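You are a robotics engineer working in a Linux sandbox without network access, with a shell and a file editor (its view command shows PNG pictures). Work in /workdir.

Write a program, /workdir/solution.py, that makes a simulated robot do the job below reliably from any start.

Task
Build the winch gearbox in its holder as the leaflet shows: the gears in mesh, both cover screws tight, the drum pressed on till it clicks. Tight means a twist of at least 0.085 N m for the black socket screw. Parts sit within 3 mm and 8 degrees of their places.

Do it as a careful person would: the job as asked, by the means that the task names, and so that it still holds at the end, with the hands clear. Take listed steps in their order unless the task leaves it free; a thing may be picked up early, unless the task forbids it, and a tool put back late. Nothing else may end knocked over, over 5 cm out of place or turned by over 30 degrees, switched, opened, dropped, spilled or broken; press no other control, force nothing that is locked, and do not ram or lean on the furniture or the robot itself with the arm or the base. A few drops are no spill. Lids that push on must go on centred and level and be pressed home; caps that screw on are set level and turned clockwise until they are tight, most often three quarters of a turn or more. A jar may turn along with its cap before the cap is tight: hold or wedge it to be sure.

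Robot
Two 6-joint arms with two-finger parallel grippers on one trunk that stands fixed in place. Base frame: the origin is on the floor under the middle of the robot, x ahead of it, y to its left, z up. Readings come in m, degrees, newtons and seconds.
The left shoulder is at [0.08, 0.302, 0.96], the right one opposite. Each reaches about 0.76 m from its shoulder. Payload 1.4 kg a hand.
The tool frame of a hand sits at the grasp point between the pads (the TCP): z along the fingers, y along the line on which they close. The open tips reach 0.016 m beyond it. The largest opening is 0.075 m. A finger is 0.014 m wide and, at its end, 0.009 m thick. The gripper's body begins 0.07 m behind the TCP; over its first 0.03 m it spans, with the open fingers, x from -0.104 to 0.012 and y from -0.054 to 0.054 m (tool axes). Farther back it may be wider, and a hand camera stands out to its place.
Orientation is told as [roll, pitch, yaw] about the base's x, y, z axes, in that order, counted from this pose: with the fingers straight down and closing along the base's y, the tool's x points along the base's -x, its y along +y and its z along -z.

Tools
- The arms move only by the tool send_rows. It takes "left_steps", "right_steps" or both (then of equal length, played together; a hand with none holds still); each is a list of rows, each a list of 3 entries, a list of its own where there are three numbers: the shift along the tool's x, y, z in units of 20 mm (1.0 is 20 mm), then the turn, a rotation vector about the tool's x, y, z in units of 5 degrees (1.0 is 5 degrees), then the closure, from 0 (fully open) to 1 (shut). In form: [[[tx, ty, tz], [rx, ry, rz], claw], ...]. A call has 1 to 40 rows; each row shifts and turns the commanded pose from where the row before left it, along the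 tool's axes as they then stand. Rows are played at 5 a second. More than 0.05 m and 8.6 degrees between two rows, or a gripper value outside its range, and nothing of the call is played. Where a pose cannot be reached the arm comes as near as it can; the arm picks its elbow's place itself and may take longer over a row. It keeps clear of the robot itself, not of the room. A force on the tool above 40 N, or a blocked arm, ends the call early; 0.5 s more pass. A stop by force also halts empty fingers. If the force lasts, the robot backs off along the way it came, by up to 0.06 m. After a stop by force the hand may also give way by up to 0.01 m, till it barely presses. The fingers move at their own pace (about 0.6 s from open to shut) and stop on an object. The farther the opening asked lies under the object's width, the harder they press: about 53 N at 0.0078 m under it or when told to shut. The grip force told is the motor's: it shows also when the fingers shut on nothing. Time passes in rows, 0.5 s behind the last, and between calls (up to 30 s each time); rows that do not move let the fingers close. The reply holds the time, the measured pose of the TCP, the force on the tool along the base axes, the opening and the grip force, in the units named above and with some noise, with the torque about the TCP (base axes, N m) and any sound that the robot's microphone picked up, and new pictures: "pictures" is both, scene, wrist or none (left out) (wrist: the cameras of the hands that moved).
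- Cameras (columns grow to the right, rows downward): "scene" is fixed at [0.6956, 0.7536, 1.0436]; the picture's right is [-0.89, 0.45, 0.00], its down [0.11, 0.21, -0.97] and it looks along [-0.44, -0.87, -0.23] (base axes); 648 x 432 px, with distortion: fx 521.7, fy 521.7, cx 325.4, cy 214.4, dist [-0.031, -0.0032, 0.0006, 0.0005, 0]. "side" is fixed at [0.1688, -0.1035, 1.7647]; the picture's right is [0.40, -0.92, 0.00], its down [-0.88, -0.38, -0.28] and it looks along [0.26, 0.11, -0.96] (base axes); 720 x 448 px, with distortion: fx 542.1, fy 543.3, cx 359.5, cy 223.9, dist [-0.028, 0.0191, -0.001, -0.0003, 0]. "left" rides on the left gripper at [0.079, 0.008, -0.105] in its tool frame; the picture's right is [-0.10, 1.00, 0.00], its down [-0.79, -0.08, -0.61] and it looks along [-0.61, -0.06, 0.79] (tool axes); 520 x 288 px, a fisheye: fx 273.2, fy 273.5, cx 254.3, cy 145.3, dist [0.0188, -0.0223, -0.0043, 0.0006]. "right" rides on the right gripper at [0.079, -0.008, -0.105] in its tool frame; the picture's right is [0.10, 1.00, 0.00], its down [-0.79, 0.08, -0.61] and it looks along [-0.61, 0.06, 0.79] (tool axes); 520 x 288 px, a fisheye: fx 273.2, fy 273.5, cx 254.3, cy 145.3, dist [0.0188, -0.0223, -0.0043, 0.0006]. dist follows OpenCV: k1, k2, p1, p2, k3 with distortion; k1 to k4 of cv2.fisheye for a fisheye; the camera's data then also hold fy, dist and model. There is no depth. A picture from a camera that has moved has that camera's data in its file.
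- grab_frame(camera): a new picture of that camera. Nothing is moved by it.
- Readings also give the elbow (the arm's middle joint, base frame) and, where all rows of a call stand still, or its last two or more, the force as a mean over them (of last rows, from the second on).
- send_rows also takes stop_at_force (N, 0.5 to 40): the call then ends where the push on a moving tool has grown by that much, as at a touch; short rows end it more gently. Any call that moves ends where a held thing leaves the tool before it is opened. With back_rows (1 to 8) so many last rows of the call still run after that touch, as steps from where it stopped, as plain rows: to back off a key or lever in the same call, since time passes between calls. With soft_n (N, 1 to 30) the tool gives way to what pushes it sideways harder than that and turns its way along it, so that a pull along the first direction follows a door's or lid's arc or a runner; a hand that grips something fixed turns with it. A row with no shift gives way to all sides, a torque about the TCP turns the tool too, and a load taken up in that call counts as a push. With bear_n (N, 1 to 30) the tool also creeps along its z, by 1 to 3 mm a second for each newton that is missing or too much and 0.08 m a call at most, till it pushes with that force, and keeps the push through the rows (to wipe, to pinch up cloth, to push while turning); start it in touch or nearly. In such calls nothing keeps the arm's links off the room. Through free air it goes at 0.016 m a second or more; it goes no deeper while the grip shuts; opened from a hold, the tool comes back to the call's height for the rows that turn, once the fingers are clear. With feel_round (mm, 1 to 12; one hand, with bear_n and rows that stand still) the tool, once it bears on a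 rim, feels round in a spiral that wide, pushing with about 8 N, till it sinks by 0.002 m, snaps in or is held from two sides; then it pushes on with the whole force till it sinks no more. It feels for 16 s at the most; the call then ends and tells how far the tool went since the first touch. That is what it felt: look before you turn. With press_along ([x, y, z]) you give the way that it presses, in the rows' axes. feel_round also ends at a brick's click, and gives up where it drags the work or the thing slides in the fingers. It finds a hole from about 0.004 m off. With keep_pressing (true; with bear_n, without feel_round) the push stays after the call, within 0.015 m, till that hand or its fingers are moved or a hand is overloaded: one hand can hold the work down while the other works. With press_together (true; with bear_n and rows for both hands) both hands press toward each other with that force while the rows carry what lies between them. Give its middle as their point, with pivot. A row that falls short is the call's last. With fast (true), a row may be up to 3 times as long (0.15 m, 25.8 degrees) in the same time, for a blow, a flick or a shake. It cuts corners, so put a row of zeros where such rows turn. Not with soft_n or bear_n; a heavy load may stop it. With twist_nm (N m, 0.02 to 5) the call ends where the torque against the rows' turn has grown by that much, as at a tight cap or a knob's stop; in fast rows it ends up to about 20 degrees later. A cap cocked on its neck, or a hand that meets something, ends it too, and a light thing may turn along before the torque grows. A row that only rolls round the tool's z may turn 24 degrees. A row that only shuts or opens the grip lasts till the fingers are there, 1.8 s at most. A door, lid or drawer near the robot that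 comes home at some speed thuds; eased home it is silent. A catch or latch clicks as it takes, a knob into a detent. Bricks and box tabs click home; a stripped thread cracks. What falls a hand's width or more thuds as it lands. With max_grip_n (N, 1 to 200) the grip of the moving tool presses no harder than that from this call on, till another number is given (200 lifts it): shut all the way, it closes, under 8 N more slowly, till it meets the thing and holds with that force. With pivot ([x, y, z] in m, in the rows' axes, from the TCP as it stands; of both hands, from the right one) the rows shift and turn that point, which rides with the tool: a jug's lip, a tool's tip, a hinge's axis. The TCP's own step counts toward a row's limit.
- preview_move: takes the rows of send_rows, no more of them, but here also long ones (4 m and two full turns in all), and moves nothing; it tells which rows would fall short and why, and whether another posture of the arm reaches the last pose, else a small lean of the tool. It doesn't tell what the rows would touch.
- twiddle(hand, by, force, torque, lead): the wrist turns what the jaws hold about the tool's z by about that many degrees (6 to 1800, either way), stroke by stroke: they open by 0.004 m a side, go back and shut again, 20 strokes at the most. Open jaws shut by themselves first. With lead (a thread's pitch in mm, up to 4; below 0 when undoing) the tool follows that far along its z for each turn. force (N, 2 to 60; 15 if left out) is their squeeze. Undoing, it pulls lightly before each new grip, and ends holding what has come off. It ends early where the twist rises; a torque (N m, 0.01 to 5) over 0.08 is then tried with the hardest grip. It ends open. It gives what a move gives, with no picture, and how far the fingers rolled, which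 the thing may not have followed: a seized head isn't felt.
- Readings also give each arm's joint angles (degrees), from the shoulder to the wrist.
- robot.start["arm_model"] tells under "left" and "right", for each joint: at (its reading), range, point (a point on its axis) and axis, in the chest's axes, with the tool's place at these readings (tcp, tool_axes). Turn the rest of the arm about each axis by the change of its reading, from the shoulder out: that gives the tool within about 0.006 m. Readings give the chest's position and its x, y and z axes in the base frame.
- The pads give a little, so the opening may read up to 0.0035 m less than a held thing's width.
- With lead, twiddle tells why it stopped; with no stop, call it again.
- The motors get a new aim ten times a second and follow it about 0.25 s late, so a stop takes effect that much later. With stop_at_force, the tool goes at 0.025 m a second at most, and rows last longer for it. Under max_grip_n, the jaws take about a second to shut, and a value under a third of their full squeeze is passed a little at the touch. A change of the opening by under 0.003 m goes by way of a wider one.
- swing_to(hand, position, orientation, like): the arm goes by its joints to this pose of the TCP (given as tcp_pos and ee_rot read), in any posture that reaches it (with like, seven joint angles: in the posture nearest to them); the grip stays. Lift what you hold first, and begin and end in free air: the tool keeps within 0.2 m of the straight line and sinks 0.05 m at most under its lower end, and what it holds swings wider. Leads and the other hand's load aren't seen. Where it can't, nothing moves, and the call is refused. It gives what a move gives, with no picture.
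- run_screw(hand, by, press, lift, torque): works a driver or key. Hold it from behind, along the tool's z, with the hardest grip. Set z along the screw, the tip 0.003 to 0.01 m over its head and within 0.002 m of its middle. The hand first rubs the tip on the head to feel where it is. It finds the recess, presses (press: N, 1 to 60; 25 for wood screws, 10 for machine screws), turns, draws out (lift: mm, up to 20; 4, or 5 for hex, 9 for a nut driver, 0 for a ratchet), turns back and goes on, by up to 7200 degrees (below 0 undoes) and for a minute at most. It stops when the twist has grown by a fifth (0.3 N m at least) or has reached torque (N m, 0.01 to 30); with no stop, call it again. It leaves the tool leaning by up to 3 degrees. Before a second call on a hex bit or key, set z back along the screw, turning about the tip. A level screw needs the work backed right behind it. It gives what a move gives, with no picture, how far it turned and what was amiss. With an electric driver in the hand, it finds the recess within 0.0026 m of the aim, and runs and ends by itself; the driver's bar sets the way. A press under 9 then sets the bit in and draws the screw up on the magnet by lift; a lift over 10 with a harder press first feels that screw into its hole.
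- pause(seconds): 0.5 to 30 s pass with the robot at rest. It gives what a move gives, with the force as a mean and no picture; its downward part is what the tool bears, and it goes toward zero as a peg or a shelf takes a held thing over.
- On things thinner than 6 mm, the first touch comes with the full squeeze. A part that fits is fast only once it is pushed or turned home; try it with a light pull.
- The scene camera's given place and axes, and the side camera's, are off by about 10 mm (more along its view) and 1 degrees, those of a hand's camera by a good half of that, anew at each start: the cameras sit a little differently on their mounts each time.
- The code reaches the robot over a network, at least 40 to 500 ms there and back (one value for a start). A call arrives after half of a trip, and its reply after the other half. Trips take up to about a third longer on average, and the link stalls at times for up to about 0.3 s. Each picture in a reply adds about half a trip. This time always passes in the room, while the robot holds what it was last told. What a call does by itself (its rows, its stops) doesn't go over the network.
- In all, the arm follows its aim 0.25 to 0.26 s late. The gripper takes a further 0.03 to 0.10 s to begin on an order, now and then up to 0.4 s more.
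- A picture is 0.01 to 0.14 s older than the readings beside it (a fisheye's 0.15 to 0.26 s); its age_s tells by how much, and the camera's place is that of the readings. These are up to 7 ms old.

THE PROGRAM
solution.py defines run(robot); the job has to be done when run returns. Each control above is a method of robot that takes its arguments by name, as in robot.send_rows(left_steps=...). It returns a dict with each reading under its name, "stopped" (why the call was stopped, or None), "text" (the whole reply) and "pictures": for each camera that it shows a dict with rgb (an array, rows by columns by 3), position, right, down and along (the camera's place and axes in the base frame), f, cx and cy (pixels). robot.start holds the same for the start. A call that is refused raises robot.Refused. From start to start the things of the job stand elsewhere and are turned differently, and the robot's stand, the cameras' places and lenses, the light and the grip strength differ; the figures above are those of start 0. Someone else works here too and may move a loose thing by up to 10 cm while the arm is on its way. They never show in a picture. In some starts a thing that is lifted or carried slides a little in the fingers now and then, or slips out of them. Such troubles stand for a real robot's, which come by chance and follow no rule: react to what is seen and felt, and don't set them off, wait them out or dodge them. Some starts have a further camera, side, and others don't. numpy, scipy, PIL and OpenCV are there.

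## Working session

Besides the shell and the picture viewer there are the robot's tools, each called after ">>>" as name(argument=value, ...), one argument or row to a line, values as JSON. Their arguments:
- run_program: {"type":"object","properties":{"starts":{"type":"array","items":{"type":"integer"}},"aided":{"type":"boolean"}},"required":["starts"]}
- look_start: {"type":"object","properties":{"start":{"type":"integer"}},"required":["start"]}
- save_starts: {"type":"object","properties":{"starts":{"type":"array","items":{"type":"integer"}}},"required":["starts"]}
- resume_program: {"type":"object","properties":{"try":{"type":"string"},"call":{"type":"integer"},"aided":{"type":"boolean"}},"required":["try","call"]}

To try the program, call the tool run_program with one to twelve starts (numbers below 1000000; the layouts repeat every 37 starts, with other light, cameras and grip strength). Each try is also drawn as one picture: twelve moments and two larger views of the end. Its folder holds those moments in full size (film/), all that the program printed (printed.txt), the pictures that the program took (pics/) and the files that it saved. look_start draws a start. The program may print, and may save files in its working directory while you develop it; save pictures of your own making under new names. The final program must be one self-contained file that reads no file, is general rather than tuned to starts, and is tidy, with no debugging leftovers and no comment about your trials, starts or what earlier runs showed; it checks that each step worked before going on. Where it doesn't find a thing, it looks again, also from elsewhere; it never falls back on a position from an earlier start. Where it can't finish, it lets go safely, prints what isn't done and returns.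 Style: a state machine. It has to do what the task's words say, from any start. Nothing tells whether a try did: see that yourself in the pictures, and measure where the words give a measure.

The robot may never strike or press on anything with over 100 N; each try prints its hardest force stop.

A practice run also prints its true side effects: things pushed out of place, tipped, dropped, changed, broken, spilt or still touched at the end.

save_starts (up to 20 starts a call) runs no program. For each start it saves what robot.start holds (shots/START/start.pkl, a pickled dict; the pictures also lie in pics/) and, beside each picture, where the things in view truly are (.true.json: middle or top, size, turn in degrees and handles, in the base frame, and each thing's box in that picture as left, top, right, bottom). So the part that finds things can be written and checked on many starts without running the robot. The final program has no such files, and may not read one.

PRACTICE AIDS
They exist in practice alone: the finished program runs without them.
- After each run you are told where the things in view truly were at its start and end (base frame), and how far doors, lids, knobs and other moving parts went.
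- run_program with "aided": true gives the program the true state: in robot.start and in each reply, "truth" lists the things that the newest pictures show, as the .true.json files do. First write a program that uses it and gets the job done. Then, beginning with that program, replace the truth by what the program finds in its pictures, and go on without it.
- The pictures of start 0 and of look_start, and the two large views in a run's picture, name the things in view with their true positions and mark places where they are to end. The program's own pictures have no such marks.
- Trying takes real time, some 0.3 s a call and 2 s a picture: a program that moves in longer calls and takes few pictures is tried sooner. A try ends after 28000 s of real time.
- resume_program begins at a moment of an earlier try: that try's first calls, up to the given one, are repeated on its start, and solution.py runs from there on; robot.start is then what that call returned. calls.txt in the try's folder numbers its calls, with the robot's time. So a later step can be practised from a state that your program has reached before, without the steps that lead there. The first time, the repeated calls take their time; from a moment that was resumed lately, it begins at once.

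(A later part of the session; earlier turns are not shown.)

```bash
cd /workdir; cut -c1-330 runs/027_start29/log.txt | head -8; echo; cut -c1-260 runs/027_start2/log.txt | grep -v "travel move" | head -150
```

```text
   0    0.0 == orient bush
   1    6.1          travel move 26 [ 241.1 -430.2  952. ] F [0. 0. 2.] w 75.20 
   2    7.8          travel move 26 [ 310.7  138.2 1011.4] F [-4.  1. -2.] w 75.00 left hand out of reach, approached as far as the arm can: row 4 (row 4: joint 4 at its end (1 is at the shoulder); short by 0.01 m and 1.0 degrees)
   2    7.8 !! TROUBLE the hand did not get to its place
   2    7.8 == recover bush
   2    7.8 == orient bush
   3    9.0          travel move 27 [ 313.   140.1 1012.2] F [-3.  1. -2.] w 75.00 left hand out of reach, approached as far as the arm can: row 1 (row 1: joint 4 at its end (1 is at the shoulder); short by 0.035 m and 0.0 degrees)
   3    9.0 !! TROUBLE the hand did not get to its place

   0    0.0 == orient bush
   5   12.0 == survey bush
  34   82.6    case [320.3 -59.9 740. ] -0.01 block [496.7  71.2 740. ] cover [ 399 -238  750] long shaft [497  88 748] short shaft [499 156 748] short shaft [498 122 748] bush [457 227 740] bush [328 120 740] screw [323  86 740] drum [ 525 -224  740] spacer [
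  34   82.6 == choose bush
  34   82.6    plan bush [328.  119.6 740. ] left (-48, 0, 0) 31.00 goal [320.3 -21.9 748. ] -84 step 8.18
  34   82.6 == approach bush
  37  122.8       see_thing [328.4 120.4 740. ] d [0.  0.  0.  0.4 0.1 0. ] share 0.66  ([0.338, 0.13, 0.747], 0, -169.0)
  37  122.8 == grip bush
  38  124.9          grip move 5 [328.5 118.8 766.4] F [-0. -1.  2.] w 31.20 
  39  125.8          trim 1 miss [-0.2  0.  -0.1 -0.1  0.2  0.1]
  40  125.8       see_thing [328.3 120.2 740. ] d [ 0.   0.   0.  -0.1 -0.3 -0. ] share 0.62  ([0.338, 0.13, 0.747], 0, -169.0)
  42  128.3          trim 2 miss [ 0.  -0.1  0.1 -0.3  0.1 -0.8]
  43  129.6          grip set_opening 2 [329.4 119.8 763.4] F [-2.  1.  0.] w 15.70 
  44  129.6       see_held [327.8 118.9 740. ] d [-0.4 -0.4  0.   0.4 -0.6  0. ] share 0.55  ([0.337, 0.129, 0.747], 0, -169.0)
  44  129.6 == carry bush
  46  133.4       see_held [317.  -22.6 769.8] d [-0.5 -0.1 -0.  -0.1  0.   0.2] share 0.62  ([0.327, -0.013, 0.777], 1, 155.0)
  46  133.4       see_case [320.1 -60.  740. ] d [-0.  -0.  -0.1 -0.2 -0.1  0. ] share 0.75  
  46  133.4 == twist_in bush
  47  135.2          poise move 3 [319.2 -22.2 758.9] F [-2.  4.  0.] w 15.70 
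  50  137.9          trim 3 miss [-0.  -0.   0.1  0.1  0.  -1.2]
  51  139.4          twist_in shift 4 [320.8 -21.8 754.4] F [ 2. -3.  1.] w 15.70 
  52  141.7          twist_in wiggle 8 [321.3 -22.4 751.7] F [-2.  4.  1.] w 15.70 
  52  141.7 == seat bush
  53  143.6    STOP stopped in row 5 (left hand): the force on the tool changed by as much as was asked; the c
  53  143.6          sink shift 5 [321.4 -22.6 748.9] F [ 0. -1.  2.] w 15.70 
  54  144.7          let_go set_opening 2 [322.4 -22.2 749. ] F [-1.  1.  1.] w 23.30 
  54  144.7 == inspect bush
  55  146.2          rise move 4 [322.5 -21.3 793.3] F [-2.  3. -1.] w 23.30 
  56  146.2       see_case [319.9 -60.4 740. ] d [ 0.   0.  -0.2 -0.3 -0.4  0. ] share 0.72  
  56  146.2       inspect [319.7 -22.4 749. ] d [ 0.3 -0.4  0.  -0.3 -0.  -3. ] share 0.36  ([0.329, -0.013, 0.755], 0, 155.0)
  56  146.2 == choose bush
  56  146.2    plan bush [211.7 113.1 740. ] left (-60, 0, 0) 31.00 goal [319.9 -52.4 748. ] -60 step 9.36
  56  146.2 == approach bush
  58  151.3       see_thing [212.5 111.5 740. ] d [ 0.   0.   0.   0.1 -0.5  0. ] share 0.61  ([0.222, 0.121, 0.747], 0, 121.0)
  58  151.3 == grip bush
  59  153.3          grip move 4 [212.8 110.5 766.4] F [0. 1. 2.] w 30.80 
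  60  154.2          trim 1 miss [ 0.1 -0.1  0.2 -0.4 -0.4  0.2]
  61  154.2       see_thing [212.5 111.5 740. ] d [ 0.   0.   0.  -0.1 -0.5  0. ] share 0.58  ([0.222, 0.121, 0.747], 0, 121.0)
  61  154.2          trim 0 miss [ 0.2 -0.1  0.2 -0.2  0.   0. ]
  62  156.0          grip set_opening 2 [213.1 110.6 763.8] F [-1.  0.  1.] w 15.60 
  63  156.0       see_held [211.3 110.4 740. ] d [-0.9 -0.5 -0.   0.2 -0.1  0. ] share 0.69  ([0.221, 0.12, 0.747], 1, 122.0)
  63  156.0 == carry bush
  65  160.1       see_held [321.1 -52.5 770.8] d [-0.1 -0.1  0.  -0.1 -0.3  0. ] share 0.62  ([0.331, -0.043, 0.777], 1, 122.0)
  65  160.1       see_case [320.1 -60.2 740. ] d [-0.   0.   0.2  0.2  0.1 -0. ] share 0.65  
  65  160.1 == twist_in bush
  66  162.0          poise move 4 [319.4 -52.3 758.3] F [-0.  0.  1.] w 15.60 
  69  164.7          trim 3 miss [ 0.1 -0.   0.1  0.4 -0.5 -0.3]
  70  166.2          twist_in shift 4 [319.9 -51.6 754.8] F [ 1. -0.  4.] w 15.60 
  71  168.5          twist_in wiggle 8 [320.7 -51.9 751. ] F [-2.  4.  1.] w 15.60 
  71  168.5 == seat bush
  72  170.4    STOP stopped in row 5 (left hand): the force on the tool changed by as much as was asked; the c
  72  170.4          sink shift 5 [321.4 -51.7 750.4] F [-1.  2.  2.] w 15.60 
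  73  171.7          let_go set_opening 2 [319.8 -50.5 749. ] F [-0.  0.  1.] w 23.40 
  73  171.7 == inspect bush
  74  173.0          rise move 3 [319.2 -50.4 793.7] F [-0. -1. -2.] w 23.40 
  75  173.0       see_case [319.9 -60.4 740. ] d [-0.   0.   0.1 -0.2 -0.1  0. ] share 0.66  
  75  173.0       inspect [319.6 -52.5 748. ] d [ 0.2 -0.1  0.  -0.3 -0.1 -4. ] share 0.59  ([0.329, -0.042, 0.755], 0, 121.0)
  75  173.0 == choose bush
  75  173.0    plan bush [457.3 226.9 740. ] left (-96, 0, 0) 31.00 goal [319.9 -82.4 748. ] 60 step 6.63
  75  173.0 == approach bush
  77  179.8       see_thing [457.6 225.8 740. ] d [ 0.   0.   0.   0.1 -1.   0. ] share 0.57  ([0.467, 0.236, 0.747], 0, -67.0)
  77  179.8 == grip bush
  78  182.7          grip move 8 [456.4 225.1 766.8] F [-0.  0.  0.] w 30.90 
  80  184.5          trim 2 miss [ 0.   0.3  0.2 -1.3  0.2 -0.9]
  81  184.5       see_thing [457.4 226.4 740. ] d [ 0.   0.   0.   0.2  0.7 -0. ] share 0.65  ([0.467, 0.236, 0.747], 0, -67.0)
  83  186.8          trim 2 miss [-0.1  0.1  0.1  0.4  0.3 -0.2]
  84  188.1          grip set_opening 2 [457.5 225.7 764. ] F [ 2. -0. -0.] w 15.40 
  85  188.1       see_held [456.2 226.2 740. ] d [-0.6  0.1 -0.   0.1  1.3 -0. ] share 0.53  ([0.466, 0.237, 0.747], 1, -67.0)
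  85  188.1 == carry bush
  87  196.8       see_held [318.9 -82.7 770.2] d [ 0.8 -0.5 -0.   0.1  0.   0.2] share 0.64  ([0.329, -0.073, 0.777], 1, 89.0)
  87  196.8       see_case [319.8 -60.4 740. ] d [ 0.  -0.  -0.  -0.2 -0.   0. ] share 0.75  
  87  196.8 == twist_in bush
  88  198.6          poise move 3 [320.2 -81.4 759. ] F [-0.  2.  2.] w 15.40 
  91  201.3          trim 3 miss [ 0.   0.1  0.1 -0.8  0.3 -1.5]
  92  202.8          twist_in shift 4 [319.3 -82.2 754.2] F [ 0. -0.  3.] w 15.40 
  93  203.9          twist_in wiggle 8 [318.  -83.  753.9] F [ 2. -0.  6.] w 15.40 left hand out of reach, approached as far as the arm can: row 2 (row 2: joint 6 at its end (1 is at the shoulder); short by 0.001 m and 5.0 degrees)
  94  204.8          twist_in wiggle 8 [318.5 -82.7 754.1] F [ 2. -1.  6.] w 15.40 left hand out of reach, approached as far as the arm can: row 1 (row 1: joint 6 at its end (1 is at the shoulder); short by 0.001 m and 7.0 degrees)
  95  205.8          twist_in wiggle 8 [319.  -82.3 753.8] F [ 1. -1.  6.] w 15.40 left hand out of reach, approached as far as the arm can: row 1 (row 1: joint 6 at its end (1 is at the shoulder); short by 0.001 m and 7.0 degrees)
  96  206.7          twist_in wiggle 8 [319.7 -82.  754.3] F [-1.  2.  4.] w 15.40 left hand out of reach, approached as far as the arm can: row 1 (row 1: joint 6 at its end (1 is at the shoulder); short by 0.001 m and 7.0 degrees)
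  97  208.1          twist_in move 3 [321.4 -83.1 759.2] F [ 1. -3. -1.] w 15.40 
  98  208.1       see_held [321.  -84.1 758.8] d [ 0.  -0.1  0.   0.  -0.  -0.1] share 0.67  ([0.331, -0.074, 0.766], 2, 90.0)
  98  208.1       see_case [319.8 -60.4 740. ] d [-0.  -0.  -0.1  0.  -0.  -0. ] share 0.74  
  99  209.6          poise move 2 [321.8 -82.5 756.8] F [-4.  2.  1.] w 15.40 
 102  212.3          trim 3 miss [ 0.  -0.1  0.   0.1 -0.7  0.1]
 103  213.8          twist_in shift 4 [319.1 -81.5 755. ] F [-1. -1.  1.] w 15.40 
 104  215.1          twist_in wiggle 8 [319.5 -81.6 754.4] F [ 3. -2.  4.] w 15.40 left hand out of reach, approached as far as the arm can: row 2 (row 2: joint 6 at its end (1 is at the shoulder); short by 0.001 m and 5.0 degrees)
 105  216.0          twist_in wiggle 8 [319.5 -81.6 754.4] F [ 2. -2.  5.] w 15.40 left hand out of reach, approached as far as the arm can: row 1 (row 1: joint 6 at its end (1 is at the shoulder); short by 0.001 m and 7.0 degrees)
 106  217.0          twist_in wiggle 8 [320.2 -80.6 754.5] F [ 2. -2.  5.] w 15.40 left hand out of reach, approached as far as the arm can: row 1 (row 1: joint 6 at its end (1 is at the shoulder); short by 0.002 m and 7.0 degrees)
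 107  218.0          twist_in wiggle 8 [320.9 -80.3 754.4] F [ 2. -2.  3.] w 15.40 left hand out of reach, approached as far as the arm can: row 1 (row 1: joint 6 at its end (1 is at the shoulder); short by 0.001 m and 7.0 degrees)
 108  219.3          twist_in move 3 [320.6 -82.5 760.1] F [-3.  3.  1.] w 15.40 
 109  219.3       see_held [320.8 -83.1 760.4] d [ 0.3 -0.2 -0.   0.1  0.1  0.1] share 0.70  ([0.33, -0.073, 0.768], 2, 90.0)
 109  219.3       see_case [319.8 -60.4 740. ] d [ 0. -0.  0.  0. -0. -0.] share 0.74  
 110  220.9          poise move 2 [322.8 -83.8 758.7] F [-2.  1.  2.] w 0.00 
 111  221.9    STOP stopped in row 1 (left hand): the held thing left the tool; the commanded pose is now the 
 113  223.7          trim 3 miss [-0.2 -0.3  0.3  1.2 -0.7  0.3]
 114  225.2          twist_in shift 4 [319.3 -81.6 754.4] F [-3.  3.  1.] w 0.00 
 115  226.3          twist_in wiggle 8 [319.8 -82.8 753.9] F [ 3. -3.  4.] w 0.00 left hand out of reach, approached as far as the arm can: row 2 (row 2: joint 6 at its end (1 is at the shoulder); short by 0.001 m and 5.0 degrees)
 115  226.3 !! TROUBLE the fingers stand 0 mm apart on the bush
 115  226.3 == recover bush
 116  227.6          recover set_opening 2 [321.2 -80.1 776.9] F [0. 0. 1.] w 31.00 
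 116  227.6 == search bush
 122  247.1    case [319.8 -60.4 740. ] -0.08 block [496.7  71.2 740. ] cover [ 399 -238  750] long shaft [497  88 748] short shaft [499 156 748] short shaft [498 122 748] screw [323  86 740] drum [ 525 -224  740] spacer [326 167 740] screw [212 -85 740] pinio
 122  247.1 == survey bush
 151  308.6    case [319.8 -60.4 740. ] -0.08 block [496.7  71.1 740. ] cover [ 398 -238  750] long shaft [497  88 748] short shaft [499 156 748] short shaft [498 122 748] drum [ 525 -224  740] spacer [326 168 740] screw [323  87 740] screw [212 -85 740] pinio
 151  308.6 == choose bush
 151  308.6 !! TROUBLE the bush was not found
 151  308.6 == recover bush
 151  308.6 == survey bush
 180  388.8    case [319.8 -60.4 740. ] -0.08 block [496.6  71.2 740. ] cover [ 399 -238  750] long shaft [497  88 748] short shaft [499 156 748] short shaft [498 122 748] drum [ 524 -224  740] spacer [326 167 740] screw [212 -84 740] screw [323  86 740] pinio
 180  388.8 == choose bush
 180  388.8 !! TROUBLE the bush was not found
 180  388.8 == recover bush
 180  388.8 == survey bush
 209  471.4    case [319.8 -60.4 740. ] -0.08 block [496.7  71.2 740. ] cover [ 398 -238  750] long shaft [497  88 748] short shaft [499 156 748] short shaft [498 122 748] drum [ 525 -224  740] spacer [326 167 740] screw [212 -84 740] screw [323  87 740] pinio
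 209  471.4 == choose bush
 209  471.4 !! TROUBLE the bush was not found
 209  471.4 == recover bush
 209  471.4 == survey bush
 238  554.4    case [319.8 -60.4 740. ] -0.08 block [496.7  71.3 740. ] cover [ 398 -238  750] long shaft [497  88 748] short shaft [499 156 748] short shaft [498 122 748] spacer [326 167 740] screw [323  86 740] drum [ 525 -224  740] screw [211 -85 740] pinio
 238  554.4 == choose bush
 238  554.4 !! TROUBLE the bush was not found
 238  554.4 == recover bush
 238  554.4 == survey bush
 267  634.6    case [319.8 -60.4 740. ] -0.08 block [496.7  71.2 740. ] cover [ 398 -238  750] long shaft [497  88 748] short shaft [499 156 748] short shaft [498 122 748] spacer [326 168 740] screw [323  86 740] drum [ 524 -224  740] pinion [275 126 740] scre
 267  634.6 == choose bush
 267  634.6 !! TROUBLE the bush was not found
 267  634.6 == finish bush
```

```bash
cd /workdir && ls && wc -l src/*.py
```

```text
__pycache__
base.py
cal1.pkl
cal2.pkl
cal3.pkl
dev
ex
exp.py
fing.pkl
fing.py
fr.py
g1.pkl
g1.py
g2.py
grid0.py
grid1.py
k1.py
kin0.py
last.sh
lay.py
lay2.py
mk.sh
mont.py
pics
runs
shots
solution.py
src
src_v0
start0
t1.py
t2.py
t3.py
t4.py
t5.py
t6.py
v
vis0.py
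  118 src/a_geom.py
  285 src/b_shot.py
  241 src/c_arm.py
  201 src/d_shapes.py
   86 src/e_relief.py
  317 src/f_bench.py
  218 src/g_plan.py
  396 src/h_job.py
 1862 total
```

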